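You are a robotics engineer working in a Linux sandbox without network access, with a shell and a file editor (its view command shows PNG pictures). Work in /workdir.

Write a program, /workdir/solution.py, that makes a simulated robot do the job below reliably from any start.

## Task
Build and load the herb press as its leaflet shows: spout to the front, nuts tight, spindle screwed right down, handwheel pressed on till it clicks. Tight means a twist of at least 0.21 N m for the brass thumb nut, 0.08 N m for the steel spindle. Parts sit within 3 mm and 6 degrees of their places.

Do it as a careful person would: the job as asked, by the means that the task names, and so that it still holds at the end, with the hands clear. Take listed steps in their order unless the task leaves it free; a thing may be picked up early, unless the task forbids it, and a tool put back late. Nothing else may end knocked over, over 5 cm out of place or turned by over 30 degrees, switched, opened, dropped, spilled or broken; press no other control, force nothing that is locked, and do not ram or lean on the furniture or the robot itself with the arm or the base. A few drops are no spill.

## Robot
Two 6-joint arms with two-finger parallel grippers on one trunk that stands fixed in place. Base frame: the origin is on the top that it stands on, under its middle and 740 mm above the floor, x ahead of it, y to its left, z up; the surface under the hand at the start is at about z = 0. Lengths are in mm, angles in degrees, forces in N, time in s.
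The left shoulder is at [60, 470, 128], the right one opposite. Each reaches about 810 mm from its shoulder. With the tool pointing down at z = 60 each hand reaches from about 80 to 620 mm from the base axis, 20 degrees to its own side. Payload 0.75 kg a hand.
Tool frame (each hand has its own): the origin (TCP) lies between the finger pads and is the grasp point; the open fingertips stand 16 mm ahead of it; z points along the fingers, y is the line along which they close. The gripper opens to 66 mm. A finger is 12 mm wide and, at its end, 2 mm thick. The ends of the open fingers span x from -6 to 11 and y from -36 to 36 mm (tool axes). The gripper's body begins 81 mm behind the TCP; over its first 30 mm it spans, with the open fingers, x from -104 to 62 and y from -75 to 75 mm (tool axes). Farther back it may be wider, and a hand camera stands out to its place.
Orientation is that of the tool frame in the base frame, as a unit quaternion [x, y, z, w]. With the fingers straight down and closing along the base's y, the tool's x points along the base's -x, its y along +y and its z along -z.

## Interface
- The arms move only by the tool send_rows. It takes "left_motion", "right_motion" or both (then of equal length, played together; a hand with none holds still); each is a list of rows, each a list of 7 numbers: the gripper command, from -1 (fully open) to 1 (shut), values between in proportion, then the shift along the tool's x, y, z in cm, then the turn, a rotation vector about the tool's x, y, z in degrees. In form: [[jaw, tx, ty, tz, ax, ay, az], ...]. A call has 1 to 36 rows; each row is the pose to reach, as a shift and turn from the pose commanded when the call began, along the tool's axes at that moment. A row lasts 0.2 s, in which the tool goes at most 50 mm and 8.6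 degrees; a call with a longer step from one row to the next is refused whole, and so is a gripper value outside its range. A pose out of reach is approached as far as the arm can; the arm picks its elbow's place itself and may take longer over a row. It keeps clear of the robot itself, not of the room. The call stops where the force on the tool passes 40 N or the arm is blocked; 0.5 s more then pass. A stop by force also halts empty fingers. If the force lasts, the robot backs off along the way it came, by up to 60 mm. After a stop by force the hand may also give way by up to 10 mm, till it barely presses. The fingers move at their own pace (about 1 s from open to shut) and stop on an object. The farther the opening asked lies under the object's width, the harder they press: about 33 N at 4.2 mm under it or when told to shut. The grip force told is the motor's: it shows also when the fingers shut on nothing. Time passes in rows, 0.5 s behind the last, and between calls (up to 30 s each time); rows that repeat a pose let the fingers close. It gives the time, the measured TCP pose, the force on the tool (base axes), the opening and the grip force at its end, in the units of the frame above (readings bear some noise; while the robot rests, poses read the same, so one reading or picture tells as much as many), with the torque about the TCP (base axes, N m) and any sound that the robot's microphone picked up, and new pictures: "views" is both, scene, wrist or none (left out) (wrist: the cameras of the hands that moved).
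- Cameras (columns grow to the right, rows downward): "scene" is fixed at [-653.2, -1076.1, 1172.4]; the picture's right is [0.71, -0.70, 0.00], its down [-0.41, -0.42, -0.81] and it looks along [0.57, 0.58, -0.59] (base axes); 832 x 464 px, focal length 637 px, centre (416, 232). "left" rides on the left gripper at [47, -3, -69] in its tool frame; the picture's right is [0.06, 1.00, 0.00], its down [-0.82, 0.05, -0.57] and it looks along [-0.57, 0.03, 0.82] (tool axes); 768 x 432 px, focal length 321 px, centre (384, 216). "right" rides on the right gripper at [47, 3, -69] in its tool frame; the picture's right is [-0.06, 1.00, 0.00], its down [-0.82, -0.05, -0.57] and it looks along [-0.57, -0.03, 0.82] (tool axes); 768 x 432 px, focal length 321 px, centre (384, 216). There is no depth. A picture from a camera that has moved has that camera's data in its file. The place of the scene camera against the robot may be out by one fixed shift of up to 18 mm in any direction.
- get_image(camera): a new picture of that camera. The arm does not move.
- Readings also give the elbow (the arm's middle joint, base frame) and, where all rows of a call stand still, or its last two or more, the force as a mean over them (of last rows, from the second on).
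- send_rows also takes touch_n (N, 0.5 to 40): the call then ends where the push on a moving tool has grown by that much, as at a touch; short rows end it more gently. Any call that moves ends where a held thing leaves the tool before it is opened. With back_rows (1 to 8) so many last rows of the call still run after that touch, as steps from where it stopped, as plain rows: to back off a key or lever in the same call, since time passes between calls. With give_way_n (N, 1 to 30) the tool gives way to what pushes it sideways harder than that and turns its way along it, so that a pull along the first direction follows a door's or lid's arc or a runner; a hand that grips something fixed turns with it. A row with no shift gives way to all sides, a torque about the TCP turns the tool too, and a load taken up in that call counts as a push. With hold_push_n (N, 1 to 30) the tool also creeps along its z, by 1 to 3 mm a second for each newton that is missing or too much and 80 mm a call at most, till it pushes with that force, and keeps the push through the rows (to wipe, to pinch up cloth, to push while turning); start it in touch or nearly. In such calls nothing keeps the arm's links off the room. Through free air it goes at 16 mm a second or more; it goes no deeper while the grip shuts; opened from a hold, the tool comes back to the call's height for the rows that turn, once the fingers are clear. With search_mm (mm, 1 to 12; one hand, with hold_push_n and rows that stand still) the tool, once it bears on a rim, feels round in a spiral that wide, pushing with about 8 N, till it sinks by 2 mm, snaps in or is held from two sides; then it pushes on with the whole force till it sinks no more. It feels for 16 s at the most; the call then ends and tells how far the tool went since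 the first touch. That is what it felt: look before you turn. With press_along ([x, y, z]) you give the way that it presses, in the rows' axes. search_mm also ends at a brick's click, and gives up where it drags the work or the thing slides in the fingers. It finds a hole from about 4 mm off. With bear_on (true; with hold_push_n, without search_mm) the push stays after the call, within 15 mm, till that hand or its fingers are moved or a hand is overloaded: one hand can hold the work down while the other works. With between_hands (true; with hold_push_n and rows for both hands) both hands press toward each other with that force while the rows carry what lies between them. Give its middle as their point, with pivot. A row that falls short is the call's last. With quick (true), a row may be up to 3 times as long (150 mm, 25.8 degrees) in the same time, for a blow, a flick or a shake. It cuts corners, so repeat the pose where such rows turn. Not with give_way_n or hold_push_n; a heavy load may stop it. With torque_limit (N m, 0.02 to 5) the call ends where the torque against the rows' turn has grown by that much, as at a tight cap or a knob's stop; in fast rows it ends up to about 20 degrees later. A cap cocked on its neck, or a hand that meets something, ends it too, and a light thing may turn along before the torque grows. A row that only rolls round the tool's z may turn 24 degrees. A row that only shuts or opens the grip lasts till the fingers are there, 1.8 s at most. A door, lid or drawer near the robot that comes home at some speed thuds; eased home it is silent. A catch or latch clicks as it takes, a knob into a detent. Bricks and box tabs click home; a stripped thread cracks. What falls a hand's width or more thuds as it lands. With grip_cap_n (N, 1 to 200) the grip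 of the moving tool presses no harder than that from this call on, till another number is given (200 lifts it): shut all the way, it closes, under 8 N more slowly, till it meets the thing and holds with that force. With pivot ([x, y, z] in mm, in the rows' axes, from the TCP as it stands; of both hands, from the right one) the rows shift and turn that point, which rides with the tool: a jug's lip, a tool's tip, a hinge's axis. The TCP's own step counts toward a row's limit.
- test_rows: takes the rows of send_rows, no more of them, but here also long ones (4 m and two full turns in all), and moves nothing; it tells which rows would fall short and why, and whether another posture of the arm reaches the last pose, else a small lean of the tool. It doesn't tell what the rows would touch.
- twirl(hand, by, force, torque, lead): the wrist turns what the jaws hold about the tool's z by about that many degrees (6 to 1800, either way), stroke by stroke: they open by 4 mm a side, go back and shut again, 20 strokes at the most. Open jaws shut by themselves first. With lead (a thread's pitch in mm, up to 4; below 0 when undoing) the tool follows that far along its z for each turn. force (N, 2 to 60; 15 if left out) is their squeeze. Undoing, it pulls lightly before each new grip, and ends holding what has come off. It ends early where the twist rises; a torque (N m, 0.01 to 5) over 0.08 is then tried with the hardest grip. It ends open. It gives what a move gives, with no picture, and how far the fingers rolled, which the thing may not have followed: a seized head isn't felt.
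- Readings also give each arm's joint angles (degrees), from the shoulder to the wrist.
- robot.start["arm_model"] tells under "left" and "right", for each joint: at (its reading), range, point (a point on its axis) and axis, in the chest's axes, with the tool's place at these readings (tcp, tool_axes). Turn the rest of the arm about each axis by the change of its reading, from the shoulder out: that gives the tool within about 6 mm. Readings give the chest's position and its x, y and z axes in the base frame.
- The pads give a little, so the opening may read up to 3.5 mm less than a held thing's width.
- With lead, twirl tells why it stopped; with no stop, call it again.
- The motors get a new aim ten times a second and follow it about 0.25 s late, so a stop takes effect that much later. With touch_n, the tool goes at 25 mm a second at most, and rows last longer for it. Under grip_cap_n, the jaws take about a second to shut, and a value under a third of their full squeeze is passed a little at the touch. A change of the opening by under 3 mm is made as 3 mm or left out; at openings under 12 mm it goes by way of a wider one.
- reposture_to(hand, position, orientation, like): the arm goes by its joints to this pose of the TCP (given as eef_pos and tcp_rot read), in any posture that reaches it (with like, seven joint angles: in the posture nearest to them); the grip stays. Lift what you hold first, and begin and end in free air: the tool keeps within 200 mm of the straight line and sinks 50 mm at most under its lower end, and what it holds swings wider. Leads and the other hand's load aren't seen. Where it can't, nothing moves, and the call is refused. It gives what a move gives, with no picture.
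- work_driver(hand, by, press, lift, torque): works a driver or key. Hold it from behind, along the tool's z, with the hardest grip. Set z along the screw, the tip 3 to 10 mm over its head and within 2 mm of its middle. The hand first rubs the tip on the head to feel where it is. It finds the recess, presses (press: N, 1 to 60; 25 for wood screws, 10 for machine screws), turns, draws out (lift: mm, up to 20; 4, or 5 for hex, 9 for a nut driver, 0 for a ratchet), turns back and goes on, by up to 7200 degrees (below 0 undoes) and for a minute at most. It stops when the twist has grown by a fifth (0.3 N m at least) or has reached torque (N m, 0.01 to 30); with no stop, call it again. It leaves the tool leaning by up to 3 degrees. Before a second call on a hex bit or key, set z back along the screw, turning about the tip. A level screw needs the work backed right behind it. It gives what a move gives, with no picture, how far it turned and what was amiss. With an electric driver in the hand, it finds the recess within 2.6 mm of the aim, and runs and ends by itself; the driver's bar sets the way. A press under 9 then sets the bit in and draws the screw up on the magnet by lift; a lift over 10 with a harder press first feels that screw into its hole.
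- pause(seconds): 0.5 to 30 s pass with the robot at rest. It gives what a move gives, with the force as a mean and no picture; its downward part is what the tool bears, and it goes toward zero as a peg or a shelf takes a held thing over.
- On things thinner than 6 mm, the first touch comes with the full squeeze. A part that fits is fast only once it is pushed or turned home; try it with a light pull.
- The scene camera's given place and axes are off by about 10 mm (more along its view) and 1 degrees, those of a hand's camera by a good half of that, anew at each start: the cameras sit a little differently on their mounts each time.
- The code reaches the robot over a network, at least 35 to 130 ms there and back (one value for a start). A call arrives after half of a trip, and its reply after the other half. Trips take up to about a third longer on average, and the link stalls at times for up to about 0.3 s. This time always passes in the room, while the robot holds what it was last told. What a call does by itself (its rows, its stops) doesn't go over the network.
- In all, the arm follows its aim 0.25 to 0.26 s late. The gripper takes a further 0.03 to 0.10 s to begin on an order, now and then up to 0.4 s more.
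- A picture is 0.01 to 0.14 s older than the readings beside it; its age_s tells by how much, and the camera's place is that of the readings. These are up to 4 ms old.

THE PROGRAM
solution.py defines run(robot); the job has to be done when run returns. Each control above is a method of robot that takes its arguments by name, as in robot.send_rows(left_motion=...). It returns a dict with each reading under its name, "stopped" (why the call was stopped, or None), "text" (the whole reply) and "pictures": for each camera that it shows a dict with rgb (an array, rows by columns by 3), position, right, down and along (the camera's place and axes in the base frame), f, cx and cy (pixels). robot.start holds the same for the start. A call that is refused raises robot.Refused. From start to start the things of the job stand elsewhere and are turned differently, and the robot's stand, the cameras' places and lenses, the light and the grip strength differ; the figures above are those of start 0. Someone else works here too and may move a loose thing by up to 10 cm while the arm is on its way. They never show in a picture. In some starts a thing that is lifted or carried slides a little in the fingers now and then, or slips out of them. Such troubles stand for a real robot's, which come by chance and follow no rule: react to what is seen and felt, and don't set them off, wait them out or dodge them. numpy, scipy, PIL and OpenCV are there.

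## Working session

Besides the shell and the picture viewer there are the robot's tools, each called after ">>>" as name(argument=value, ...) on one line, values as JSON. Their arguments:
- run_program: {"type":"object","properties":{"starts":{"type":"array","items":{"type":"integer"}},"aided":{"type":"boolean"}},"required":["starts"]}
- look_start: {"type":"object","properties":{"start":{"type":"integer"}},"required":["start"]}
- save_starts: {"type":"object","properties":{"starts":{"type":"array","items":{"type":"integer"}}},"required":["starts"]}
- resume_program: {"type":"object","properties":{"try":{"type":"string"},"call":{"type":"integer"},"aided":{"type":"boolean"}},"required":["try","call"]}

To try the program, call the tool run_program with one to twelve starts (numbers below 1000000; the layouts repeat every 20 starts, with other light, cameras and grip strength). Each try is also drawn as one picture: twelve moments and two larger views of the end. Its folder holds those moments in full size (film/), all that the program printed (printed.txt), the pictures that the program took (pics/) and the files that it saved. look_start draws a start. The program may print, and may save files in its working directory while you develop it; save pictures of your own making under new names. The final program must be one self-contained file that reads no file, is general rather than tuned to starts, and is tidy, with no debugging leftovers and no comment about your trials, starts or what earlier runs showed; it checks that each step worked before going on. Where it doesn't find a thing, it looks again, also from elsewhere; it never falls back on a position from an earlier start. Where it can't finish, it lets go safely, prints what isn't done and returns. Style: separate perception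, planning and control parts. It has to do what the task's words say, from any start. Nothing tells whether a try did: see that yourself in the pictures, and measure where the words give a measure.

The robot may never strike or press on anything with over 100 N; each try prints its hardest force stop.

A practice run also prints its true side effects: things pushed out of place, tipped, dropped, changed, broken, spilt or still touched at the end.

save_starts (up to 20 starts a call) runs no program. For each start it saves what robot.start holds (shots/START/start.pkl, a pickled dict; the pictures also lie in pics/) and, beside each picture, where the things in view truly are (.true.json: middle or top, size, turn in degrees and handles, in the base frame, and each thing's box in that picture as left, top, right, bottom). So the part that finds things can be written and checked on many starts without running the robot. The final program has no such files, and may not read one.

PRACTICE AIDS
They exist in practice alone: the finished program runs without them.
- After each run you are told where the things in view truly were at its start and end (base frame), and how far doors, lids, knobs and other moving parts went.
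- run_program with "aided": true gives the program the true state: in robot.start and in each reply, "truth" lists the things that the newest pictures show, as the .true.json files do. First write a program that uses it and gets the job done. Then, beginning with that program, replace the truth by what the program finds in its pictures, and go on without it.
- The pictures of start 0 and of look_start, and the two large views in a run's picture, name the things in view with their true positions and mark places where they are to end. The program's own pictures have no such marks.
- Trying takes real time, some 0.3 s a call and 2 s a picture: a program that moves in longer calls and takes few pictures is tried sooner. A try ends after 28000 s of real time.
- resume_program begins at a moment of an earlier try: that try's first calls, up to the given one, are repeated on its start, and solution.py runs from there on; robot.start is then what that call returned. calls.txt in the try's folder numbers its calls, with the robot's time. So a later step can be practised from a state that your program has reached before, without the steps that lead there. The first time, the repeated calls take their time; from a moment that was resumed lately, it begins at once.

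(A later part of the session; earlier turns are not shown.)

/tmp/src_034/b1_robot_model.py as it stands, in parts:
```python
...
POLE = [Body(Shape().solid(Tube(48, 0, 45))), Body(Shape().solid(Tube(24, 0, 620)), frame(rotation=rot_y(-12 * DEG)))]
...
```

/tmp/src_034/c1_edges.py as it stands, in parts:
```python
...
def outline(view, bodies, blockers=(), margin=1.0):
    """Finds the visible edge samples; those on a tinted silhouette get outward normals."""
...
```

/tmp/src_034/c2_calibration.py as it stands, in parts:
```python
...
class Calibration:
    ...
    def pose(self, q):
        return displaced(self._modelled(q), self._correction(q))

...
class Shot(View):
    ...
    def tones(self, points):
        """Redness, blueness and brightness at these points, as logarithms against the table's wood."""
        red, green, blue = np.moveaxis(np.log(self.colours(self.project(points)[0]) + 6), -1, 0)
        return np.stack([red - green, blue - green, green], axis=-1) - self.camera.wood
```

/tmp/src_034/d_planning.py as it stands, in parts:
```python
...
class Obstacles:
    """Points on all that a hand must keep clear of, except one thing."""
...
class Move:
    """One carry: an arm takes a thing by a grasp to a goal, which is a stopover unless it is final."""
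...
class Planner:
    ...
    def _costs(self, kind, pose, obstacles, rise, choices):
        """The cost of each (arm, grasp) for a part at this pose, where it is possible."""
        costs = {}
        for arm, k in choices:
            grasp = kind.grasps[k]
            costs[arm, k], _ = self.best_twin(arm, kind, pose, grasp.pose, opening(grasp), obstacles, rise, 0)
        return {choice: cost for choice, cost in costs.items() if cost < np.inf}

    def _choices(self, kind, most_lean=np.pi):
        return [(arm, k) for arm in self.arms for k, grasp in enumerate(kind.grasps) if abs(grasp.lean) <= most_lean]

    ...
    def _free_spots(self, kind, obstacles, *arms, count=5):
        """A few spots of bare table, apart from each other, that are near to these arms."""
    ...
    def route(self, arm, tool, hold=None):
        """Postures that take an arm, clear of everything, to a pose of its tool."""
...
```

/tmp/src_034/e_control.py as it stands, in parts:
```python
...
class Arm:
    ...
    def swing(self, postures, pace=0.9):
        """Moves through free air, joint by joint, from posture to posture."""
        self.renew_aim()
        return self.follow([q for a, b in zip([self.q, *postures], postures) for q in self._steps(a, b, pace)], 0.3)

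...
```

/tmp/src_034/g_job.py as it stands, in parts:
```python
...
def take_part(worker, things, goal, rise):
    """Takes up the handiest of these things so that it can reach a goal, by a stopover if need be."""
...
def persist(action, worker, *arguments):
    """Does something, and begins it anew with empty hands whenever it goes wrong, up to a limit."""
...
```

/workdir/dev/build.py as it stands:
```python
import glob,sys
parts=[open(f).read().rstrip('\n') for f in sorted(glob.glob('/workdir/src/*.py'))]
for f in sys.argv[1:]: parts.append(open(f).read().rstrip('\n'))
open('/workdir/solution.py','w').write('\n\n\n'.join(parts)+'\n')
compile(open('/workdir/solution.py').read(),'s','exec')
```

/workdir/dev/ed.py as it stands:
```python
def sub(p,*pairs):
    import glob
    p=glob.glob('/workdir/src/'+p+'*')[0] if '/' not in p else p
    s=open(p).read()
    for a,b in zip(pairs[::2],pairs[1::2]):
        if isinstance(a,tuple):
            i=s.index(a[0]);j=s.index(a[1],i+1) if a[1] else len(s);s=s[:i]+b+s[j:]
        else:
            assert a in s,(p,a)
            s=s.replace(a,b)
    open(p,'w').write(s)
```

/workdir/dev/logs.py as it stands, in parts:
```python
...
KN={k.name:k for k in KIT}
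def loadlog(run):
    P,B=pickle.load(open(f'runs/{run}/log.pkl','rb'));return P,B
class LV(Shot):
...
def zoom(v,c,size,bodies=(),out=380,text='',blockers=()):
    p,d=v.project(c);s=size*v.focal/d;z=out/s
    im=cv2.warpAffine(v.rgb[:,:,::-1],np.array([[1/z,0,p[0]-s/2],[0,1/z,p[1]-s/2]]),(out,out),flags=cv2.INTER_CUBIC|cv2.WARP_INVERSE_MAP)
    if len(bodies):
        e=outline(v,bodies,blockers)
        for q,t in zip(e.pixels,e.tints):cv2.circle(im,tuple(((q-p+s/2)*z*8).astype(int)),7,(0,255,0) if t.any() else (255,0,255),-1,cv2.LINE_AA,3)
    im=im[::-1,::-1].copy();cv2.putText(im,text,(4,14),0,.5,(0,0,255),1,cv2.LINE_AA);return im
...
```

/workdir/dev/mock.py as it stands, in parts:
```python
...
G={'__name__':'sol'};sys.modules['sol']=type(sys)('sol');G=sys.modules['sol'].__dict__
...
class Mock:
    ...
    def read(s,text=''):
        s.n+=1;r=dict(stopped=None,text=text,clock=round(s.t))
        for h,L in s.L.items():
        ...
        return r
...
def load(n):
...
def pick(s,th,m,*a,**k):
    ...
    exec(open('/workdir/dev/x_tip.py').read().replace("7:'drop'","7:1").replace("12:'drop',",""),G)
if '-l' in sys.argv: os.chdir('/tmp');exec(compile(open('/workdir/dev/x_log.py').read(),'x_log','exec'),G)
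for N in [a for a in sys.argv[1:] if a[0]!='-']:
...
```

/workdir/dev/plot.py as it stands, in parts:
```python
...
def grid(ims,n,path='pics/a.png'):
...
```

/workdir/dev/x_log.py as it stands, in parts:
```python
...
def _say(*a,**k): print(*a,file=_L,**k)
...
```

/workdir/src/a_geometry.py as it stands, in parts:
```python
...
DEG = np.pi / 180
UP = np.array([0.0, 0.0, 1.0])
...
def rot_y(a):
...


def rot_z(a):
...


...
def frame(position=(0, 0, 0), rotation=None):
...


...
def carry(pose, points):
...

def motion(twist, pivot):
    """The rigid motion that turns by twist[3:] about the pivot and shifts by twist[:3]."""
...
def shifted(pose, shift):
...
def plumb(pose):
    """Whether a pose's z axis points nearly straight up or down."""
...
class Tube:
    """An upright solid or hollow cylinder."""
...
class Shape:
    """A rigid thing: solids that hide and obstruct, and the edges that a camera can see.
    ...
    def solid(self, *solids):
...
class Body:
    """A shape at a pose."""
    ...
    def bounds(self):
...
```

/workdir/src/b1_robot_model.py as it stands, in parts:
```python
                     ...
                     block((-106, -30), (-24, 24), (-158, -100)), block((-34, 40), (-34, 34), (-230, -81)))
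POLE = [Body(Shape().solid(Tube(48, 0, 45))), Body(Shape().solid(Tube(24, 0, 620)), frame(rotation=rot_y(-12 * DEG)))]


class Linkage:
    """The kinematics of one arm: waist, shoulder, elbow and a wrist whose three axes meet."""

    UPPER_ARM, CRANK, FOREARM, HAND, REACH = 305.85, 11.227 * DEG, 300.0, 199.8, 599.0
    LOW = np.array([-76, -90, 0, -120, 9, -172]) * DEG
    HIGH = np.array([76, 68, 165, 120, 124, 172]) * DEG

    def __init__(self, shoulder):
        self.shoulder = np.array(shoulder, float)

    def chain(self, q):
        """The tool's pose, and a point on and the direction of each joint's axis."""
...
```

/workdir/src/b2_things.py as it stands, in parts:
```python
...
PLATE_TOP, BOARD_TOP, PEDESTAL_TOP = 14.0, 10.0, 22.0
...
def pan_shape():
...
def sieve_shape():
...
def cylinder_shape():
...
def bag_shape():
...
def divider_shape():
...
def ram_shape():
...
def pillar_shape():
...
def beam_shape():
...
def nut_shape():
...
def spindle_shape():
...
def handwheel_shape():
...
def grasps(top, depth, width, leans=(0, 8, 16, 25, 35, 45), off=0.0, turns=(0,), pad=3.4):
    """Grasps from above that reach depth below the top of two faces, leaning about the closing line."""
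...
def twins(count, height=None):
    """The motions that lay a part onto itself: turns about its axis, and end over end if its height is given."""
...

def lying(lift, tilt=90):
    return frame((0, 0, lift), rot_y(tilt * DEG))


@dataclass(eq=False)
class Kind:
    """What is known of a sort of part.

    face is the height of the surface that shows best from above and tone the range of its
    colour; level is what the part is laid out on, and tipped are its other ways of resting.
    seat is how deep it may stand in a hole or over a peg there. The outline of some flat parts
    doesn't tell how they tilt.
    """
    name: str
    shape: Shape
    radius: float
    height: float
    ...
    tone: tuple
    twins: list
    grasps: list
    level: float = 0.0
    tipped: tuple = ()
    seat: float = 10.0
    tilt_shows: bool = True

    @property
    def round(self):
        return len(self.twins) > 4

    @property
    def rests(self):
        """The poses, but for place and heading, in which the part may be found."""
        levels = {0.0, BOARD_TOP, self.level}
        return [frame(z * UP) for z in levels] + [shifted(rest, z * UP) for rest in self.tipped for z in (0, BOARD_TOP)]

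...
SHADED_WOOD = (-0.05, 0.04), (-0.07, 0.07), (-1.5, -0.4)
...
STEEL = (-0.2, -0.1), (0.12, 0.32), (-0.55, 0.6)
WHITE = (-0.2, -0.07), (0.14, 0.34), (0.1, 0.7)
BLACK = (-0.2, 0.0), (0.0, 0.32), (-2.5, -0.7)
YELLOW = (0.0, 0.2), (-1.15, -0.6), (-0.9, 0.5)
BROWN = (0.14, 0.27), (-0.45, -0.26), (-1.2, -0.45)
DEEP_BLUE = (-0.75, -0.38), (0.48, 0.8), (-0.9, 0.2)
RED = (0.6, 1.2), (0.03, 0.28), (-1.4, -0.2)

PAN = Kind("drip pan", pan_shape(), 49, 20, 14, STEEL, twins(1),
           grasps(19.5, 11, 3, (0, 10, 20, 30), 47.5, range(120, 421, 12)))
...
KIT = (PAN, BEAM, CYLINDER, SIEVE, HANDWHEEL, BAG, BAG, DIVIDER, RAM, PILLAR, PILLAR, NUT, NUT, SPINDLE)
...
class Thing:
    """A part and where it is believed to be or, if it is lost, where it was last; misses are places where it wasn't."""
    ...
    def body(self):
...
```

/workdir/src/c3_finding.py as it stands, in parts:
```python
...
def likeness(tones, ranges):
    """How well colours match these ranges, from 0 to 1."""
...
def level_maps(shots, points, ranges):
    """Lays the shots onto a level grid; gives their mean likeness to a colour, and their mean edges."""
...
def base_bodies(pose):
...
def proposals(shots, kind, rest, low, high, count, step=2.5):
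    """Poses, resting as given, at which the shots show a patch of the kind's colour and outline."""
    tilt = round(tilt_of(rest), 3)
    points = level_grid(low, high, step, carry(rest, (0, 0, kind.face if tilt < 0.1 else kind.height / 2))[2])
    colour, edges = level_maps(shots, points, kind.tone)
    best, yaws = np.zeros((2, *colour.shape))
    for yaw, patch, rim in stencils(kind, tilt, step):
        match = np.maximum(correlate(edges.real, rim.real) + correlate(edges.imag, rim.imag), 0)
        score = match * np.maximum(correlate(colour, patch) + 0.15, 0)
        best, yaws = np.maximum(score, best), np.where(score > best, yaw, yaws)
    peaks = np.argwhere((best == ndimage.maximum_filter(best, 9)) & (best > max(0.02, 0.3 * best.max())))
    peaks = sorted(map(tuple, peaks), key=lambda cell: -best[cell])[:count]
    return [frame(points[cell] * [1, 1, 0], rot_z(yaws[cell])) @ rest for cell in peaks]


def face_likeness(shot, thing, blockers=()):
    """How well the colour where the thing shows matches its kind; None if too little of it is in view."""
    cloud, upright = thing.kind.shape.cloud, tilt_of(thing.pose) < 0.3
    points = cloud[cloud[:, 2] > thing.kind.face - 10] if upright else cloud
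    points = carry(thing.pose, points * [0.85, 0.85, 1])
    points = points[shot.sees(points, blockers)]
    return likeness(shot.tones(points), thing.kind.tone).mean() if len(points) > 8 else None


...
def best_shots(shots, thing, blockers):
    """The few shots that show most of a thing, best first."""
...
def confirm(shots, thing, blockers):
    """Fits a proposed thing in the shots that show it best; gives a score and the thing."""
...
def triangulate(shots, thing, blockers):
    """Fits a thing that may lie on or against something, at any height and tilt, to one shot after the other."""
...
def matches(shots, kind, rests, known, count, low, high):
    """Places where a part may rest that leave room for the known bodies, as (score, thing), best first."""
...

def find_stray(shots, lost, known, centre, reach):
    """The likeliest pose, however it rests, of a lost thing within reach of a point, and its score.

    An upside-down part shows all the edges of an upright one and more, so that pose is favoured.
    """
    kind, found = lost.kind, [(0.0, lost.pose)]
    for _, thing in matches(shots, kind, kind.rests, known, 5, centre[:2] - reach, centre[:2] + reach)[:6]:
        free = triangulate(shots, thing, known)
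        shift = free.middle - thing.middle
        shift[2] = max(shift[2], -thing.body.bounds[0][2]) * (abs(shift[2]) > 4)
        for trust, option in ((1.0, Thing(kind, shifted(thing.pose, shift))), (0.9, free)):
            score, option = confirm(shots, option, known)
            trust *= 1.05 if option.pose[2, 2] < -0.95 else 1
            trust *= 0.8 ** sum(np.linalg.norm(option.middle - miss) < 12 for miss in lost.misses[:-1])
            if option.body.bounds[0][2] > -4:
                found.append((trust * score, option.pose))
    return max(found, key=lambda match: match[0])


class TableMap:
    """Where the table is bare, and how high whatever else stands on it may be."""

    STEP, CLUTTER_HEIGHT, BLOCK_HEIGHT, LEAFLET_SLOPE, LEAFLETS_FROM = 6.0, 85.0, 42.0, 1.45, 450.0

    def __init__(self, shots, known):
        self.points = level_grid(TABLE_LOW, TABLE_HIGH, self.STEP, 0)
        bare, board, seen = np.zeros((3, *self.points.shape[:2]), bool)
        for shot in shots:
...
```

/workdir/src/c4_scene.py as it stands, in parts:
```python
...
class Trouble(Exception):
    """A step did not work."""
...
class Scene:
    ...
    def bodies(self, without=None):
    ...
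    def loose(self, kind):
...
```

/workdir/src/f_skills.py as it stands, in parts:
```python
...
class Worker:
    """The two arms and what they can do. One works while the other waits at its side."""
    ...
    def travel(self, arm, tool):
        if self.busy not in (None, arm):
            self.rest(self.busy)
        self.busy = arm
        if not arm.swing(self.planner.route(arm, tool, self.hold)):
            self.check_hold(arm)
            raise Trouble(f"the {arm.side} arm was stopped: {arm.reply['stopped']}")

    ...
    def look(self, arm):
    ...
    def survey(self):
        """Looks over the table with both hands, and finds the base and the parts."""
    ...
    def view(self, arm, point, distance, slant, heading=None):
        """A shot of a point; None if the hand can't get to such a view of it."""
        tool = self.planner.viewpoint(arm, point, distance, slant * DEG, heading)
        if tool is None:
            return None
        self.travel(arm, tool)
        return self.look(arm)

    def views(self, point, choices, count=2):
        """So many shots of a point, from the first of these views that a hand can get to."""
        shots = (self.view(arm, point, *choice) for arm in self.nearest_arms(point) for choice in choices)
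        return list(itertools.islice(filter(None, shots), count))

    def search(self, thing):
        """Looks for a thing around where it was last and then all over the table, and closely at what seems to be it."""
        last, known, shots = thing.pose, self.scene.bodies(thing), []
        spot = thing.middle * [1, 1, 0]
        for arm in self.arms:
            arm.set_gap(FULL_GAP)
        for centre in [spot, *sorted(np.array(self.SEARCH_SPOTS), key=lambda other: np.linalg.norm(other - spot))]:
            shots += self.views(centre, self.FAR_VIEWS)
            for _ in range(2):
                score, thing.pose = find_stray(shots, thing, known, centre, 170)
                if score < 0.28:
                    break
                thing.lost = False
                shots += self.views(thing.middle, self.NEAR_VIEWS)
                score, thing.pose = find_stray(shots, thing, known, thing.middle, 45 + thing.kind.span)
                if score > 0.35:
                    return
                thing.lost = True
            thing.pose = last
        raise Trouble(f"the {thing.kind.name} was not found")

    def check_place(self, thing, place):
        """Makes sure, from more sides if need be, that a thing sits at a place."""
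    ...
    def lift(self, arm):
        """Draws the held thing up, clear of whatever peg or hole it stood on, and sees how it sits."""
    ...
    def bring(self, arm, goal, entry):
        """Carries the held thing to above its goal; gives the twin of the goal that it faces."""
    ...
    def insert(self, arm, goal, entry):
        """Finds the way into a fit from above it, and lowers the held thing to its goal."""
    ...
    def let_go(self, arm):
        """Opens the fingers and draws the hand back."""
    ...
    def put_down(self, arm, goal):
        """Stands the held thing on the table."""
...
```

```bash
cd /workdir && cat > /tmp/e.py <<'E'
import sys;sys.path.insert(0,'dev')
from ed import sub
sub('b1',('POLE = [','\n\n\nclass Linkage'),'''
# The robot's fixed parts: the post between the arms, and the foot of each arm.
ROBOT_BODIES = [Body(Shape().solid(Tube(24, 0, 620)), frame(rotation=rot_y(-12 * DEG))),
                Body(Shape().solid(Tube(48, 0, 45), Tube(70, 0, 165, at=(60, 470)), Tube(70, 0, 165, at=(60, -470))))]''')
sub('b2',('def lying(','@dataclass(eq=False)\nclass Kind'),'',
('    face is the height','    @property\n    def round'),'''    face is the height of the surface that shows best from above and tone the range of its colour,
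    side_tone that when it lies on its side. level is what the part is laid out on, and tilts, in
    degrees, are its other ways of meeting the table. seat is how deep it may stand in a hole or over
    a peg. The outline of some flat parts doesn't tell how they tilt.
    """
    name: str
    shape: Shape
    radius: float
    height: float
    face: float
    tone: tuple
    twins: list
    grasps: list
    level: float = 0.0
    tilts: tuple = ()
    seat: float = 10.0
    tilt_shows: bool = True
    side_tone: tuple = None

    def tone_at(self, pose):
        return self.side_tone if self.side_tone and abs(pose[2, 2]) < 0.7 else self.tone

    @property
    def tipped(self):
        """The poses in which the part touches the table when it isn't upright."""
        turns = [frame(rotation=rot_y(tilt * DEG)) for tilt in self.tilts]
        return [shifted(turn, -Body(self.shape, turn).bounds[0][2] * UP) for turn in turns]

''',
('PAN = Kind(','KIT = ('),'''SLIGHT_LEANS = (0, 8, 16, 25)
PAN = Kind("drip pan", pan_shape(), 49, 20, 14, STEEL, twins(1),
           grasps(19.5, 11, 3, (0, 10, 20, 30), 47.5, range(120, 421, 12)))
SIEVE = Kind("sieve", sieve_shape(), 30, 10, 8, YELLOW, twins(24),
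             grasps(10, 7, 60, SLIGHT_LEANS) + grasps(8.5, 4, 60, (45,)) + grasps(5.5, 4, 60, (135,)),
             PEDESTAL_TOP, (90, 180))
CYLINDER = Kind("cylinder", cylinder_shape(), 25.5, 60, 59, SHADED_WOOD, twins(24),
                grasps(60, 20, 51, (*SLIGHT_LEANS, 35, 45, 55)) + grasps(42, 24, 51, (90,)), 0, (90,), side_tone=STEEL)
BAG = Kind("herb bag", bag_shape(), 22, 20, 19, BROWN, twins(24, 20), grasps(19, 11, 43), 0, (90,), tilt_shows=False)
DIVIDER = Kind("divider", divider_shape(), 22, 6, 5.3, WHITE, twins(24, 6), grasps(6, 4.2, 44, (0, 8, 16)),
               PEDESTAL_TOP, tilt_shows=False)
RAM = Kind("ram", ram_shape(), 22.5, 30, 8.5, STEEL, twins(24), grasps(30, 15, 18) + grasps(9, 10, 45, (90, 135)),
           0, (45, 90, 122, 180))
PILLAR = Kind("pillar", pillar_shape(), 9, 98, 95, BLACK, twins(24, 98),
              grasps(98, 24, 18) + grasps(92, 9, 18, (45, 55)) + grasps(55, 12, 18, (90,)), BOARD_TOP, (90,), 27)
BEAM = Kind("crossbeam", beam_shape(), 88, 18, 17, DEEP_BLUE, twins(2, 18), grasps(18, 14, 28, SLIGHT_LEANS, turns=(90,)))
NUT = Kind("thumb nut", nut_shape(), 14, 15, 14, YELLOW, twins(24),
           grasps(15, 9.5, 28, (3, *SLIGHT_LEANS), pad=0) + grasps(10, 5, 28, (45, 90, 135)),
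           BOARD_TOP, (90, 180), tilt_shows=False)
SPINDLE = Kind("spindle", spindle_shape(), 13, 75, 64.1, STEEL, twins(24),
               grasps(64.7, 12, 25.5, (2, 4, *SLIGHT_LEANS, 35, 45, 52, 60, 70, 81, 91, 102), pad=0), BOARD_TOP, (81,), 27)
HANDWHEEL = Kind("handwheel", handwheel_shape(), 27.5, 18, 16, RED, twins(24),
                 grasps(17, 12, 54, SLIGHT_LEANS) + grasps(13, 6, 54, (45, 90, 135)), 0, (90, 180), tilt_shows=False)
''')
sub('c3','level_maps(shots, points, kind.tone)','level_maps(shots, points, kind.tone_at(rest))',
'likeness(shot.tones(points), thing.kind.tone)','likeness(shot.tones(points), thing.kind.tone_at(thing.pose))',
('def find_stray(','class TableMap'),'''def guesses(shots, kind, known, centre, reach):
    """A few different ways in which a part may rest near a point; those that lie come both ways round."""
    found = []
    for _, thing in matches(shots, kind, kind.rests, known, 5, centre[:2] - reach, centre[:2] + reach):
        if len(found) < 7 and not any(np.linalg.norm(thing.middle - other.middle) < 25
                                      and abs(thing.pose[2, 2] - other.pose[2, 2]) < 0.01 for other in found):
            found.append(thing)
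            if not plumb(thing.pose) and len(kind.twins) <= 24:
                found.append(Thing(kind, motion(np.r_[0, 0, 0, np.pi * UP], thing.middle) @ thing.pose))
    return found


def find_stray(shots, lost, known, centre, reach):
    """The score and the likeliest pose, however it rests, of a lost thing within reach of a point.

    An upside-down part shows all the edges of an upright one and more, so that pose is favoured.
    """
    kind, found = lost.kind, [(0.0, lost.pose)]
    for thing in guesses(shots, kind, known, centre, reach):
        free = triangulate(shots, thing, known)
        shift = free.middle - thing.middle
        shift[2] = max(shift[2], -thing.body.bounds[0][2]) * (abs(shift[2]) > 4)
        for trust, option in ((1.0, Thing(kind, shifted(thing.pose, shift))), (0.9, free)):
            score, option = confirm(shots, option, known)
            trust *= 1.04 if option.pose[2, 2] < -0.95 else 1
            trust *= 0.8 ** sum(np.linalg.norm(option.middle - miss) < 12 for miss in lost.misses[:-1])
            if option.body.bounds[0][2] > -4:
                found.append((trust * score, option.pose))
    return max(found, key=lambda match: match[0])


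''')
sub('d_','+ POLE]','+ ROBOT_BODIES]')
sub('f_','self.scene.bodies(thing), []\n        spot','self.scene.bodies(thing) + ROBOT_BODIES, []\n        spot',
'''        self.travel(arm, tool)
        return self.look(arm)

    def views''','''        try:
            self.travel(arm, tool)
        except Trouble:
            return None
        return self.look(arm)

    def views''',
'arm.swing(self.planner.route(arm, tool, self.hold)):','arm.swing(self.planner.route(arm, tool, self.hold), 0.5 if self.hold else 0.9):',
"arm was stopped: {arm.reply['stopped']}","arm did not get to where it was sent",
'raise Trouble(f"the {arm.side} arm did not get','raise Trouble(f"the {arm.side} arm did not get')
E
python3 /tmp/e.py; cat > /tmp/t.py <<'E'
import sys,time;sys.path.insert(0,'dev')
from logs import *
def show(run,ids,kind,spot):
    P,B=loadlog(run);shots=[LV(P[i]) for i in ids];b=B[:3,3]
    T=[t for i in ids for t in P[i]['truth'] if t['name'].split()[-1]==kind.name.split()[-1]]
    C=[(np.array(t['centre'])+b-[350,round(B[1,3]/50)*50,0],t['tilt']) for t in T];spot=np.array(spot)+b[:2];c,tl=min(C,key=lambda c:np.linalg.norm(c[0][:2]-spot))
    things=[(n,p) for n,p in P[ids[0]]['things']];me=min([i for i,(n,p) in enumerate(things) if n==kind.name],key=lambda i:np.linalg.norm(things[i][1][:2,3]-spot))
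    known=base_bodies(B)+ROBOT_BODIES+[Body(KN[n].shape,p) for i,(n,p) in enumerate(things) if i!=me];t0=time.time()
    s,p=find_stray(shots,Thing(kind,frame()),known,spot,170);t=Thing(kind,p)
    print(run,ids,kind.name,'true tilt',tl,f'{s:.2f}',(t.middle-c).round(1),p[:3,2].round(2),f'{time.time()-t0:.0f}s')
if __name__=='__main__':
  show('035_start1',(34,35),CYLINDER,(-209,250));show('035_start1',(37,38),CYLINDER,(-209,250));show('035_start1',(52,54),CYLINDER,(-209,250));show('035_start6',(52,53),CYLINDER,(-30,-375));show('035_start6',(95,96),CYLINDER,(-30,-375));show('035_start6',(33,34),SIEVE,(30,113))
  show('034_start21',(46,47),RAM,(106,-22));show('034_start21',(70,71),SIEVE,(-44,307));show('034_start28',(64,65),SPINDLE,(41,115))
  for k in KIT: print(k.name,[r[2,3].round(1) for r in k.tipped],end='; ')
E
cp /tmp/t.py dev/stray.py; OMP_NUM_THREADS=1 timeout 500 python3 dev/stray.py
```

```text
035_start1 (34, 35) cylinder true tilt 90 0.46 [ 0.9 -0.2  0.4] [ 0.7  -0.71  0.  ] 6s
035_start1 (37, 38) cylinder true tilt 90 0.46 [ 0.9 -0.2  0.4] [ 0.71 -0.71  0.  ] 4s
035_start1 (52, 54) cylinder true tilt 90 0.51 [-0.2 -0.4  0.4] [ 0.7  -0.71  0.  ] 5s
035_start6 (52, 53) cylinder true tilt 90 0.44 [0.5 0.2 0.4] [ 0.14 -0.99  0.  ] 5s
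035_start6 (95, 96) cylinder true tilt 90 0.45 [0.4 0.3 0.4] [ 0.14 -0.99  0.  ] 4s
035_start6 (33, 34) sieve true tilt 16 0.65 [ 2.7 -0.9 -3.1] [-0.   -0.27 -0.96] 5s
034_start21 (46, 47) ram true tilt 0 0.63 [-0.2 -0.6  0. ] [0. 0. 1.] 5s
034_start21 (70, 71) sieve true tilt 0 0.64 [ 0.1 -1.1  0. ] [0. 0. 1.] 5s
034_start28 (64, 65) spindle true tilt 65 0.47 [-1.1  0.9  1.3] [ 0.11 -0.9   0.43] 4s
drip pan []; crossbeam []; cylinder [np.float64(25.4)]; sieve [np.float64(29.9), np.float64(10.0)]; handwheel [np.float64(27.2), np.float64(17.6)]; herb bag [np.float64(21.4)]; herb bag [np.float64(21.4)]; divider []; ram [np.float64(15.8), np.float64(22.3), np.float64(23.4), np.float64(29.2)]; pillar [np.float64(8.8)]; pillar [np.float64(8.8)]; thumb nut [np.float64(13.6), np.float64(14.6)]; thumb nut [np.float64(13.6), np.float64(14.6)]; spindle [np.float64(4.6)]; 
```

```bash
cd /workdir && cat > /tmp/e.py <<'E'
import sys;sys.path.insert(0,'dev')
from ed import sub
sub('c3',('def find_stray(','class TableMap'),'''def find_stray(shots, lost, known, centre, reach):
    """The score and the likeliest pose, however it rests, of a lost thing within reach of a point.

    The place is that of the best match; of the poses at that place, the one that explains most edges wins.
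    """
    kind, found = lost.kind, [(0.0, lost)]
    for thing in guesses(shots, kind, known, centre, reach):
        free = triangulate(shots, thing, known)
        shift = free.middle - thing.middle
        shift[2] = max(shift[2], -thing.body.bounds[0][2]) * (abs(shift[2]) > 4)
        for trust, option in ((1.0, Thing(kind, shifted(thing.pose, shift))), (0.92, free)):
            score, option = confirm(shots, option, known)
            trust *= 0.8 ** sum(np.linalg.norm(option.middle - miss) < 12 for miss in lost.misses[:-1])
            if option.body.bounds[0][2] > -4:
                found.append((trust * score, option))
    score, best = max(found, key=lambda match: match[0])
    shots = best_shots(shots, best, known)
    rivals = [((share - 0.2) * sum(len(outline(shot, [thing.body], known)) for shot in shots), thing.pose)
              for share, thing in found if share >= 0.8 * score and np.linalg.norm(thing.middle - best.middle) < 20]
    return score, max(rivals, key=lambda rival: rival[0])[1]


''')
E
python3 /tmp/e.py; cat > dev/x_flip.py <<'E'
def _lay(w,th,rest,nxt):
    P,k=w.planner,th.kind;ob=Obstacles(w.scene,th);picks=P._costs(k,th.pose,ob,15,P._choices(k));O=[]
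    for spot in P._free_spots(k,ob,min(picks,key=picks.get)[0]):
        for y in range(0,360,45):
            r=frame(rotation=rot_z(y*DEG))@rest;pose=shifted(r,spot-carry(r,(0,0,k.height/2))*[1,1,0])
            C=P._costs(k,pose,ob,15,picks)
            more=min(P._costs(k,pose,ob,15,[c for c in P._choices(k) if abs(k.grasps[c[1]].lean)>2]).values(),default=99) if nxt and C else 0
            O+=[(more+c+picks[ch],ch,pose) for ch,c in C.items()]
    if not O: raise Trouble('no lay')
    c,(arm,g),pose=min(O,key=lambda o:o[0]);m=Move(arm,k.grasps[g],pose,False);w.pick(th,m);w.lift(arm);w.put_down(arm,pose)
def _back(w,th,home):
    if th.lost: w.search(th)
    arm,th=take_part(w,[th],home,35);w.insert(arm,w.bring(arm,home,home[2,3]+8),home[2,3]+8);w.let_go(arm);w.check_place(th,home)
def _run(R):
    global TRIES
    TRIES=4;w=Worker(R);w.survey()
    for k,seq in _FL[w.scene.things[0].pose[0,3]>_X]:
        th=w.scene.loose(k)[0];home=th.pose.copy();_say('====',k.name);print(k.name)
        try:
            for i,t in enumerate(seq):
                _lay(w,th,k.tipped[k.tilts.index(t)],i<len(seq)-1);th.lost=True;w.search(th)
            persist(_back,w,th,home)
        except Trouble: w.hold=None
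_X=0;_FL={True:[(SIEVE,(90,180)),(RAM,(90,180)),(NUT,(90,180)),(HANDWHEEL,(90,180))]}
E
python3 - <<'E'
import re
s=open('/workdir/dev/x_flip.py').read()
s=s.replace("_FL[w.scene.things[0].pose[0,3]>_X]","_FL[w.scene.base[1,3]>25]").replace("_X=0;_FL={True:[(SIEVE,(90,180)),(RAM,(90,180)),(NUT,(90,180)),(HANDWHEEL,(90,180))]}","_FL={True:[(SIEVE,(90,180)),(NUT,(90,180)),(CYLINDER,(90,))],False:[(RAM,(90,180)),(HANDWHEEL,(90,180)),(PILLAR,(90,))]}")
open('/workdir/dev/x_flip.py','w').write(s)
s=open('/workdir/dev/mock.py').read()
s=s.replace("if '-l' in sys.argv","if '-f' in sys.argv:\n    G['_say']=lambda *a,**k:None;exec(open('/workdir/dev/x_flip.py').read(),G);G['run']=G['_run']\nif '-l' in sys.argv")
open('/workdir/dev/mock.py','w').write(s)
E
(OMP_NUM_THREADS=1 timeout 550 python3 dev/mock.py -f 1 6 2 14 > /tmp/m1.txt 2>&1 & OMP_NUM_THREADS=1 timeout 500 python3 dev/stray.py | head -9; wait); cat /tmp/m1.txt | uniq -c | grep -v '^ *1  ' | cut -c1-600; python3 -c "
import pickle
print([(n,pickle.load(open(f'/workdir/scenes/{n}.pkl','rb'))[0][1,3].round()) for n in range(20) if __import__('os').path.exists(f'/workdir/scenes/{n}.pkl')])" | sed 's/np.float64//g'
```

```text
035_start1 (34, 35) cylinder true tilt 90 0.46 [ 0.9 -0.2  0.4] [ 0.7  -0.71  0.  ] 6s
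035_start1 (37, 38) cylinder true tilt 90 0.46 [ 0.9 -0.2  0.4] [ 0.71 -0.71  0.  ] 4s
035_start1 (52, 54) cylinder true tilt 90 0.51 [-0.2 -0.4  0.4] [ 0.7  -0.71  0.  ] 5s
035_start6 (52, 53) cylinder true tilt 90 0.44 [0.5 0.2 0.4] [ 0.14 -0.99  0.  ] 4s
035_start6 (95, 96) cylinder true tilt 90 0.45 [0.4 0.3 0.4] [ 0.14 -0.99  0.  ] 4s
035_start6 (33, 34) sieve true tilt 16 0.64 [ 0.7 -0.1 -1.1] [-0.    0.28  0.96] 5s
034_start21 (46, 47) ram true tilt 0 0.63 [-0.2 -0.6  0. ] [0. 0. 1.] 5s
034_start21 (70, 71) sieve true tilt 0 0.64 [ 0.1 -1.1  0. ] [0. 0. 1.] 5s
034_start28 (64, 65) spindle true tilt 65 0.48 [-1.1  0.9  1.3] [ 0.11 -0.9   0.43] 4s
      1 ram
      1 handwheel
      1 pillar
      1 1 ram:r-45@324,-339 ram:r135@380,-380 ram:r135@324,-339 ram:r-45 hand:l45@215,136 hand:l-135@200,85 hand:r-135@245,-14 hand:l45 pill:l55@135,315 pill:l55 calls 315 pics 84 t 440 cpu 16
      1 sieve
      1 thumb nut
      1 cylinder
      1 6 siev:l-45@200,35 siev:r-135@140,-20 siev:r-135@200,35 siev:l-45 nut:l-45@215,258 nut:l-135@185,295 nut:l-135@215,258 nut:l-45 cyli:r-45@104,-44 cyli:r-45 calls 314 pics 84 t 413 cpu 9
      1 sieve
      1 thumb nut
      1 cylinder
      1 2 siev:l-45@200,275 siev:l-135@155,265 siev:l-135@200,275 siev:l-45 nut:l45@215,258 nut:l135@170,250 nut:l-135@215,242 nut:l-45 cyli:l45@119,229 cyli:l45 calls 310 pics 84 t 404 cpu 9
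      1 sieve
      1 thumb nut
      1 cylinder
      1 14 siev:l-45@215,305 siev:l-135@140,85 siev:l-135@215,305 siev:l-45 nut:l-45@260,198 nut:l135@200,310 nut:l-135@230,272 nut:l-45 cyli:r45@305,-290 cyli:r45 calls 309 pics 84 t 396 cpu 10
[(1, (0.0)), (2, (50.0)), (3, (50.0)), (6, (50.0)), (10, (50.0)), (13, (150.0)), (14, (50.0)), (15, (-50.0)), (16, (50.0)), (17, (150.0))]
```

```bash
cd /workdir && python3 dev/build.py dev/x_log.py dev/x_flip.py
```

```text
(no output)
```

>>> run_program(starts=[15,2], aided=true)

```text
start 15: the program ran to its end; ended at 764 s after 376 calls; force stops 0; side effects: none; picture: runs/036_start15/film.png
truly, at the start (base frame, mm): drip pan middle [266.0, -291.0, 10.0], turned -8.0 degrees; brass sieve middle [336.0, 228.0, 27.0], turned -89.0 degrees; perforated cylinder middle [245.0, -83.0, 30.0], turned -166.0 degrees; herb bag middle [460.0, -222.0, 10.0], turned 53.0 degrees; white divider middle [337.0, 148.0, 25.0], turned -89.0 degrees; herb bag middle [461.0, -132.0, 10.0], turned -180.0 degrees; steel ram middle [450.0, -314.0, 15.0], turned -2.0 degrees; black pillar middle [473.0, 231.0, 59.0], turned -89.0 degrees; black pillar middle [474.0, 174.0, 59.0], turned -89.0 degrees; blue crossbeam middle [125.0, -114.0, 9.0], turned 131.0 degrees; brass thumb nut middle [407.0, 237.0, 18.0], turned -89.0 degrees; brass thumb nut middle [408.0, 187.0, 18.0], turned -89.0 degrees; steel spindle middle [418.0, 133.0, 47.0], turned -89.0 degrees; red handwheel middle [134.0, 123.0, 9.0], turned 156.0 degrees; white roller ball middle [395.0, 430.0, 19.0], turned 90.0 degrees; white roller ball middle [470.0, 430.0, 19.0], turned 90.0 degrees
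truly, at the end (base frame, mm): drip pan middle [266.0, -291.0, 10.0], turned -8.0 degrees; brass sieve middle [336.0, 228.0, 27.0], turned -89.0 degrees; perforated cylinder middle [245.0, -83.0, 30.0], turned -166.0 degrees; white divider middle [337.0, 148.0, 25.0], turned -89.0 degrees; steel ram middle [447.0, -317.0, 15.0], turned -147.0 degrees; black pillar middle [472.0, 232.0, 59.0], turned 50.0 degrees; black pillar middle [474.0, 174.0, 59.0], turned -89.0 degrees; blue crossbeam middle [125.0, -114.0, 9.0], turned 131.0 degrees; brass thumb nut middle [407.0, 237.0, 18.0], turned -89.0 degrees; brass thumb nut middle [408.0, 187.0, 18.0], turned -89.0 degrees; steel spindle middle [418.0, 133.0, 47.0], turned -89.0 degrees; red handwheel middle [210.0, 108.0, 9.0], turned 132.0 degrees; green sprayer middle [280.0, -505.0, 46.0], turned -59.0 degrees; green sprayer middle [230.0, -505.0, 46.0], turned 34.0 degrees; wooden parts board middle [398.0, 185.0, 20.0], turned -89.0 degrees; orange cap middle [470.0, 350.0, 20.0], turned -90.0 degrees
ram
Trying again: the ram is not where it was.
Trying again: the ram slipped from the fingers.
Trying again: the ram is not where it was.
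handwheel
pillar

start 2: the program ran to its end; ended at 260 s after 154 calls; force stops 0; side effects: none; picture: runs/036_start2/film.png
truly, at the start (base frame, mm): drip pan middle [250.0, -125.0, 10.0], turned 26.0 degrees; brass sieve middle [329.0, 321.0, 27.0], turned -89.0 degrees; perforated cylinder middle [463.0, 43.0, 30.0], turned -40.0 degrees; herb bag middle [467.0, -159.0, 10.0], turned -123.0 degrees; white divider middle [331.0, 241.0, 25.0], turned -89.0 degrees; herb bag middle [399.0, -289.0, 10.0], turned 134.0 degrees; steel ram middle [462.0, -59.0, 15.0], turned -113.0 degrees; black pillar middle [466.0, 324.0, 59.0], turned -89.0 degrees; black pillar middle [467.0, 267.0, 59.0], turned -89.0 degrees; blue crossbeam middle [186.0, 44.0, 9.0], turned 166.0 degrees; brass thumb nut middle [401.0, 330.0, 18.0], turned -89.0 degrees; brass thumb nut middle [402.0, 280.0, 18.0], turned -89.0 degrees; steel spindle middle [411.0, 226.0, 47.0], turned -89.0 degrees; red handwheel middle [214.0, 151.0, 9.0], turned 165.0 degrees; wooden parts board middle [392.0, 277.0, 20.0], turned -89.0 degrees; green sprayer middle [280.0, -405.0, 46.0], turned -59.0 degrees
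truly, at the end (base frame, mm): drip pan middle [250.0, -125.0, 10.0], turned 26.0 degrees; brass sieve middle [324.0, 319.0, 27.0], turned -91.0 degrees; perforated cylinder middle [461.0, 44.0, 30.0], turned -38.0 degrees; herb bag middle [467.0, -159.0, 10.0], turned -123.0 degrees; white divider middle [331.0, 241.0, 25.0], turned -89.0 degrees; herb bag middle [399.0, -289.0, 10.0], turned 134.0 degrees; steel ram middle [462.0, -59.0, 15.0], turned -113.0 degrees; black pillar middle [466.0, 324.0, 59.0], turned -89.0 degrees; black pillar middle [467.0, 267.0, 59.0], turned -89.0 degrees; blue crossbeam middle [186.0, 44.0, 9.0], turned 166.0 degrees; brass thumb nut middle [401.0, 330.0, 18.0], turned -89.0 degrees; brass thumb nut middle [232.0, 254.0, 14.0], turned 1.0 degrees; steel spindle middle [411.0, 226.0, 47.0], turned -89.0 degrees; red handwheel middle [214.0, 151.0, 9.0], turned 165.0 degrees; press leaflet middle [629.0, 53.0, 133.0], turned -93.0 degrees; green sprayer middle [280.0, -455.0, 46.0], turned -28.0 degrees
sieve
thumb nut
cylinder
```

```bash
cd /workdir; cat > dev/rs.sh <<'E'
#!/bin/bash
# rs.sh RUN : recovery summary
grep -E "^====|TROUBLE|find|PICK|hold False|None|CHECKED|Error|Trace|^end" /workdir/runs/$1/trace.txt | sed -E "s/#[0-9]+ pic([0-9]+) [0-9.]+\/[0-9]+( \[[^]]*\])?/p\1/g; s/ +/ /g; s/ true\[[^]]*\]//; s/find ([0-9]+) ([0-9.]+) \[[^]]*\]\[[^]]*\]/F \2/; s/#[0-9]+ t=[0-9.]+ PICK [a-z ]+ (l|r)(eft|ight) (-?[0-9]+) (T|F)[a-z]+ .*/PICK \1\3\4/; s/TROUBLE the/!!/; s/\[[^]]*\]\[[^]]*\]//" | awk '/^====/{printf "\n"} {printf "%s;", $0}' | cut -c1-${2:-1500}; echo
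E
chmod +x dev/rs.sh; dev/rs.sh 036_start15 2200; dev/rs.sh 036_start2
```

```text
==== ram;PICK r45F; p22 p23 F 0.4 113 err[-1.6 0.0 1.9] tilt 122; p24 p25 F 0.39 122 err[-4.9 1.1 -0.5] tilt 122;PICK r135F; p30 p31 F 0.42 180 err[1.7 2.2 5.5] tilt 180; p32 p33 F 0.41 165 err[0.1 3.3 -0.7] tilt 180;PICK r135F;PICK r45T; p38 locate ram 0.14/149 None; #128 !! ram is not where it was; p39 p40 F 0.41 61 err[150.4 136.9 20.8] tilt 122; p41 p42 F 0.29 45 err[174.8 168.6 14.4] tilt 122; F 0.29 180 err[-4.1 -8.6 -1.8] tilt 122; p43 p44 F 0.31 106 err[0.9 2.2 2.6] tilt 122; p45 p46 F 0.29 180 err[158.6 60.6 -1.8] tilt 122; p47 p48 F 0.29 180 err[158.8 60.8 -1.8] tilt 122; F 0.27 122 err[169.9 60.2 -0.5] tilt 122; p49 p50 F 0.38 122 err[-1.4 0.5 -0.5] tilt 122; p51 p52 F 0.38 122 err[-0.4 1.4 -0.4] tilt 122;PICK r90F; #168 !! ram slipped from the fingers; p55 p56 F 0.41 62 err[152.2 139.1 20.7] tilt 121; p57 p58 F 0.27 122 err[178.7 170.7 10.5] tilt 121; F 0.32 154 err[-133.2 0.5 2.9] tilt 121; p59 p60 F 0.28 90 err[-94.6 43.6 7.3] tilt 121; p61 p62 F 0.25 180 err[165.7 64.2 -0.8] tilt 121; p63 p64 F 0.32 122 err[-2.2 0.7 0.5] tilt 121; p65 p66 F 0.26 112 err[-0.0 0.7 2.1] tilt 121; F 0.34 122 err[-0.4 0.3 0.5] tilt 121; p67 p68 F 0.38 121 err[-0.2 1.7 -2.4] tilt 121;PICK r90F;PICK r25T; p73 locate ram 0.21/155 None; #226 !! ram is not where it was; p74 p75 F 0.54 0 err[0.4 1.0 0.0] tilt 0; p76 p77 F 0.57 0 err[0.2 1.3 0.0] tilt 0;PICK r0T; CHECKED [-2.2 -1.2 -0.0] err[0.2 2.4 0.0] tilt 0;
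==== handwheel;PICK l45F; p89 p90 F 0.62 90 err[0.1 0.2 -0.8] tilt 90; p91 p92 F 0.58 90 err[-0.4 0.3 -0.8] tilt 90;PICK l135F; #311 !! handwheel slipped from the fingers;
==== pillar;PICK l55F; p100 p101 F 0.76 90 err[0.4 0.0 -0.2] tilt 90; p102 p103 F 0.73 90 err[0.2 -0.1 -0.2] tilt 90;PICK l55T; p109 locate pillar 0.66/16 None; CHECKED [-0.6 0.7 0.0] err[-0.3 -0.6 0.0] tilt 0;end 376 763.8 929 261;


==== sieve;PICK l-45F; #57 !! sieve slipped from the fingers;
==== thumb nut;PICK l-45F; p25 p26 F 0.43 2 err[-3.5 -2.0 2.0] tilt 0; p27 p28 F 0.77 0 err[-0.2 -1.0 -0.5] tilt 0; #93 TROUBLE no lay;
==== cylinder;PICK l45F; p33 p34 F 0.46 90 err[0.0 -0.3 0.4] tilt 90; p35 p36 F 0.45 90 err[-0.1 -0.6 0.4] tilt 90;PICK l45T; CHECKED [-2.2 -0.1 -0.0] err[0.6 -0.6 -0.0] tilt 0;end 154 259.9 308 52;
```

```bash
cd /workdir && grep -A22 "==== sieve" runs/036_start2/trace.txt | cut -c1-200 | grep -vE "align" | head -12; grep -A24 "==== thumb" runs/036_start2/trace.txt | cut -c1-230 | grep -vE "align" | tail -9; grep -B7 "slipped" runs/036_start15/trace.txt | grep -v align | cut -c1-190
```

```text
==== sieve
#41 t=48.9 PICK sieve left -45 False [-21.2 270.4 22.0][0.0 0.0 0.0]
  #44 pic18 0.00/0      locate sieve 0.79/381 [-21.3 271.2 22.1][-0.0 0.1 -120.0] err[-0.3 0.2 0.1] true[-21 271 27] tilt 0
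  #50 pic19 0.00/0      locate sieve 0.79/376 [-21.2 270.8 22.0][-0.1 0.3 -120.0] err[-0.2 -0.2 0.0] true[-21 271 27] tilt 0
  #53 dip to 27.5 short -0.9 xy [-0.4 1.3] F [-0.9, 0.4, 1.6]
  #54 gripped gap 59.0 32.8 [0.0 0.0 -1.3 0.0 0.1 0.0]
  #56 pic20 0.00/0      hold True 0.78/363 0.78/364 [0.1 0.0 -1.1 -0.0 -0.3 -0.2] [-22.5 271.6 49.5][-0.0 0.4 -120.0]  err[-0.5 -0.3 0.5] true[-22 272 54] tilt 0
   #57 send_rows {} STOP stopped in row 5 (left hand): the held thing left the tool; the commanded pose is now the measured one
  #57 TROUBLE the sieve slipped from the fingers
==== thumb nut
#57 t=92.2 PICK thumb nut left -45 False [52.1 229.7 10.0][0.0 0.0 0.0]
  #61 pic21 0.59/28      locate thumb nut 0.71/178 [52.0 229.5 9.1][-0.3 -0.0 -180.0] err[-0.0 -0.5 -1.4] true[52 230 18] tilt 0
  #87 pic25 0.58/668 [-0.1 -0.2 0.1]  #89 pic26 0.54/263 [0.2 0.2 0.0]  find 2 0.43 [47.7 278.2 12.5][-1.1 -1.1 0.0] 2  err[-3.5 -2.0 2.0] true[51 280 18] tilt 0
  #91 pic27 0.00/0   #93 pic28 0.62/256 [-0.2 -0.4 0.3]  find 4 0.77 [50.8 279.0 10.0][0.0 0.0 0.0] 0  err[-0.2 -1.0 -0.5] true[51 280 18] tilt 0
  #93 TROUBLE no lay
==== cylinder
#93 t=147.9 PICK cylinder left 45 False [113.3 -6.7 0.0][0.0 0.0 0.0]
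  #96 pic29 0.53/216 [-0.1 0.3 0.1]     locate cylinder 0.50/162 [113.2 -8.2 -0.0][-0.6 -0.1 -90.0] err[-0.2 -1.2 -0.0] true[113 -7 30] tilt 0
  #98 pic30 0.48/206 [0.3 0.7 -0.3]     locate cylinder 0.58/212 [113.7 -7.7 0.1][-0.5 -0.1 -90.0] err[0.4 -0.7 0.1] true[113 -7 30] tilt 0
  #103 dip to 48.2 short -0.0 xy [-0.4 0.5] F [0.3, -0.2, 1.2]
  #104 gripped gap 50.0 33.1 [-0.4 0.0 0.4 0.0 -0.1 0.0]
  #163 pic54 0.00/0      locate ram 0.48/60 [40.6 -272.5 22.5][32.9 36.0 -135.5] err[0.2 2.0 -1.4] true[49 -265 16] tilt 122
  #166 dip to 17.8 short -1.1 xy [-0.2 -0.8] F [-0.3, -0.8, -0.4]
  #167 gripped gap 43.6 33.1 [-0.0 0.0 -1.3 0.0 -0.1 0.0]
   #168 send_rows {} STOP stopped in row 4 (right hand): the held thing left the tool; the commanded pose is now the measured one
  #168 TROUBLE the ram slipped from the fingers
--
  #303 pic94 0.58/572 [0.4 -0.3 0.3]     locate handwheel 0.65/234 [-138.1 234.0 27.7][-0.1 -57.3 -157.8] err[-0.2 0.0 -0.3] true[-138 225 28] tilt 90
  #307 dip to 30.8 short -0.3 xy [-0.2 0.6] F [0.8, -1.0, 1.0]
  #308 gripped gap 53.5 32.9 [-0.6 0.0 0.2 0.0 0.0 0.0]
  #310 pic95 0.55/282 [-0.3 -0.3 -0.1]     hold True 0.63/170 0.63/169 [-1.4 -0.0 0.3 -0.0 0.0 -0.0] [-138.5 234.2 58.1][-0.2 -57.3 7.6]  err[0.5 -0.8 0.1] true[-139 226 58] tilt 90
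   #311 send_rows {} STOP stopped in row 4 (left hand): the held thing left the tool; the commanded pose is now the measured one
  #311 TROUBLE the handwheel slipped from the fingers
```

```bash
cd /workdir && cat > /tmp/v.py <<'E'
import sys;sys.path.insert(0,'dev')
from logs import *
ims=[]
for run,nm,ids,sz in (('036_start15','ram',(22,24,25,26,27,32,33,34,35,38,51,52),80),('036_start2','nut',(23,24,25,26),60),('036_start15','handwheel',(91,95),90)):
  P,B=loadlog(run)
  for i in ids:
    v=LV(P[i]);t=[t for t in P[i]['truth'] if nm in t['name']]
    if t:
        t=max(t,key=lambda t:(t['tilt'],-t['centre'][0]));c=np.array(t['centre'])+B[:3,3]-[350,round(B[1,3]/50)*50,0];ims.append(zoom(v,c,sz,text=f"{i} {t['tilt']}",out=250))
grid(ims,6)
E
OMP_NUM_THREADS=1 timeout 100 python3 /tmp/v.py
```

```text
(no output)
```

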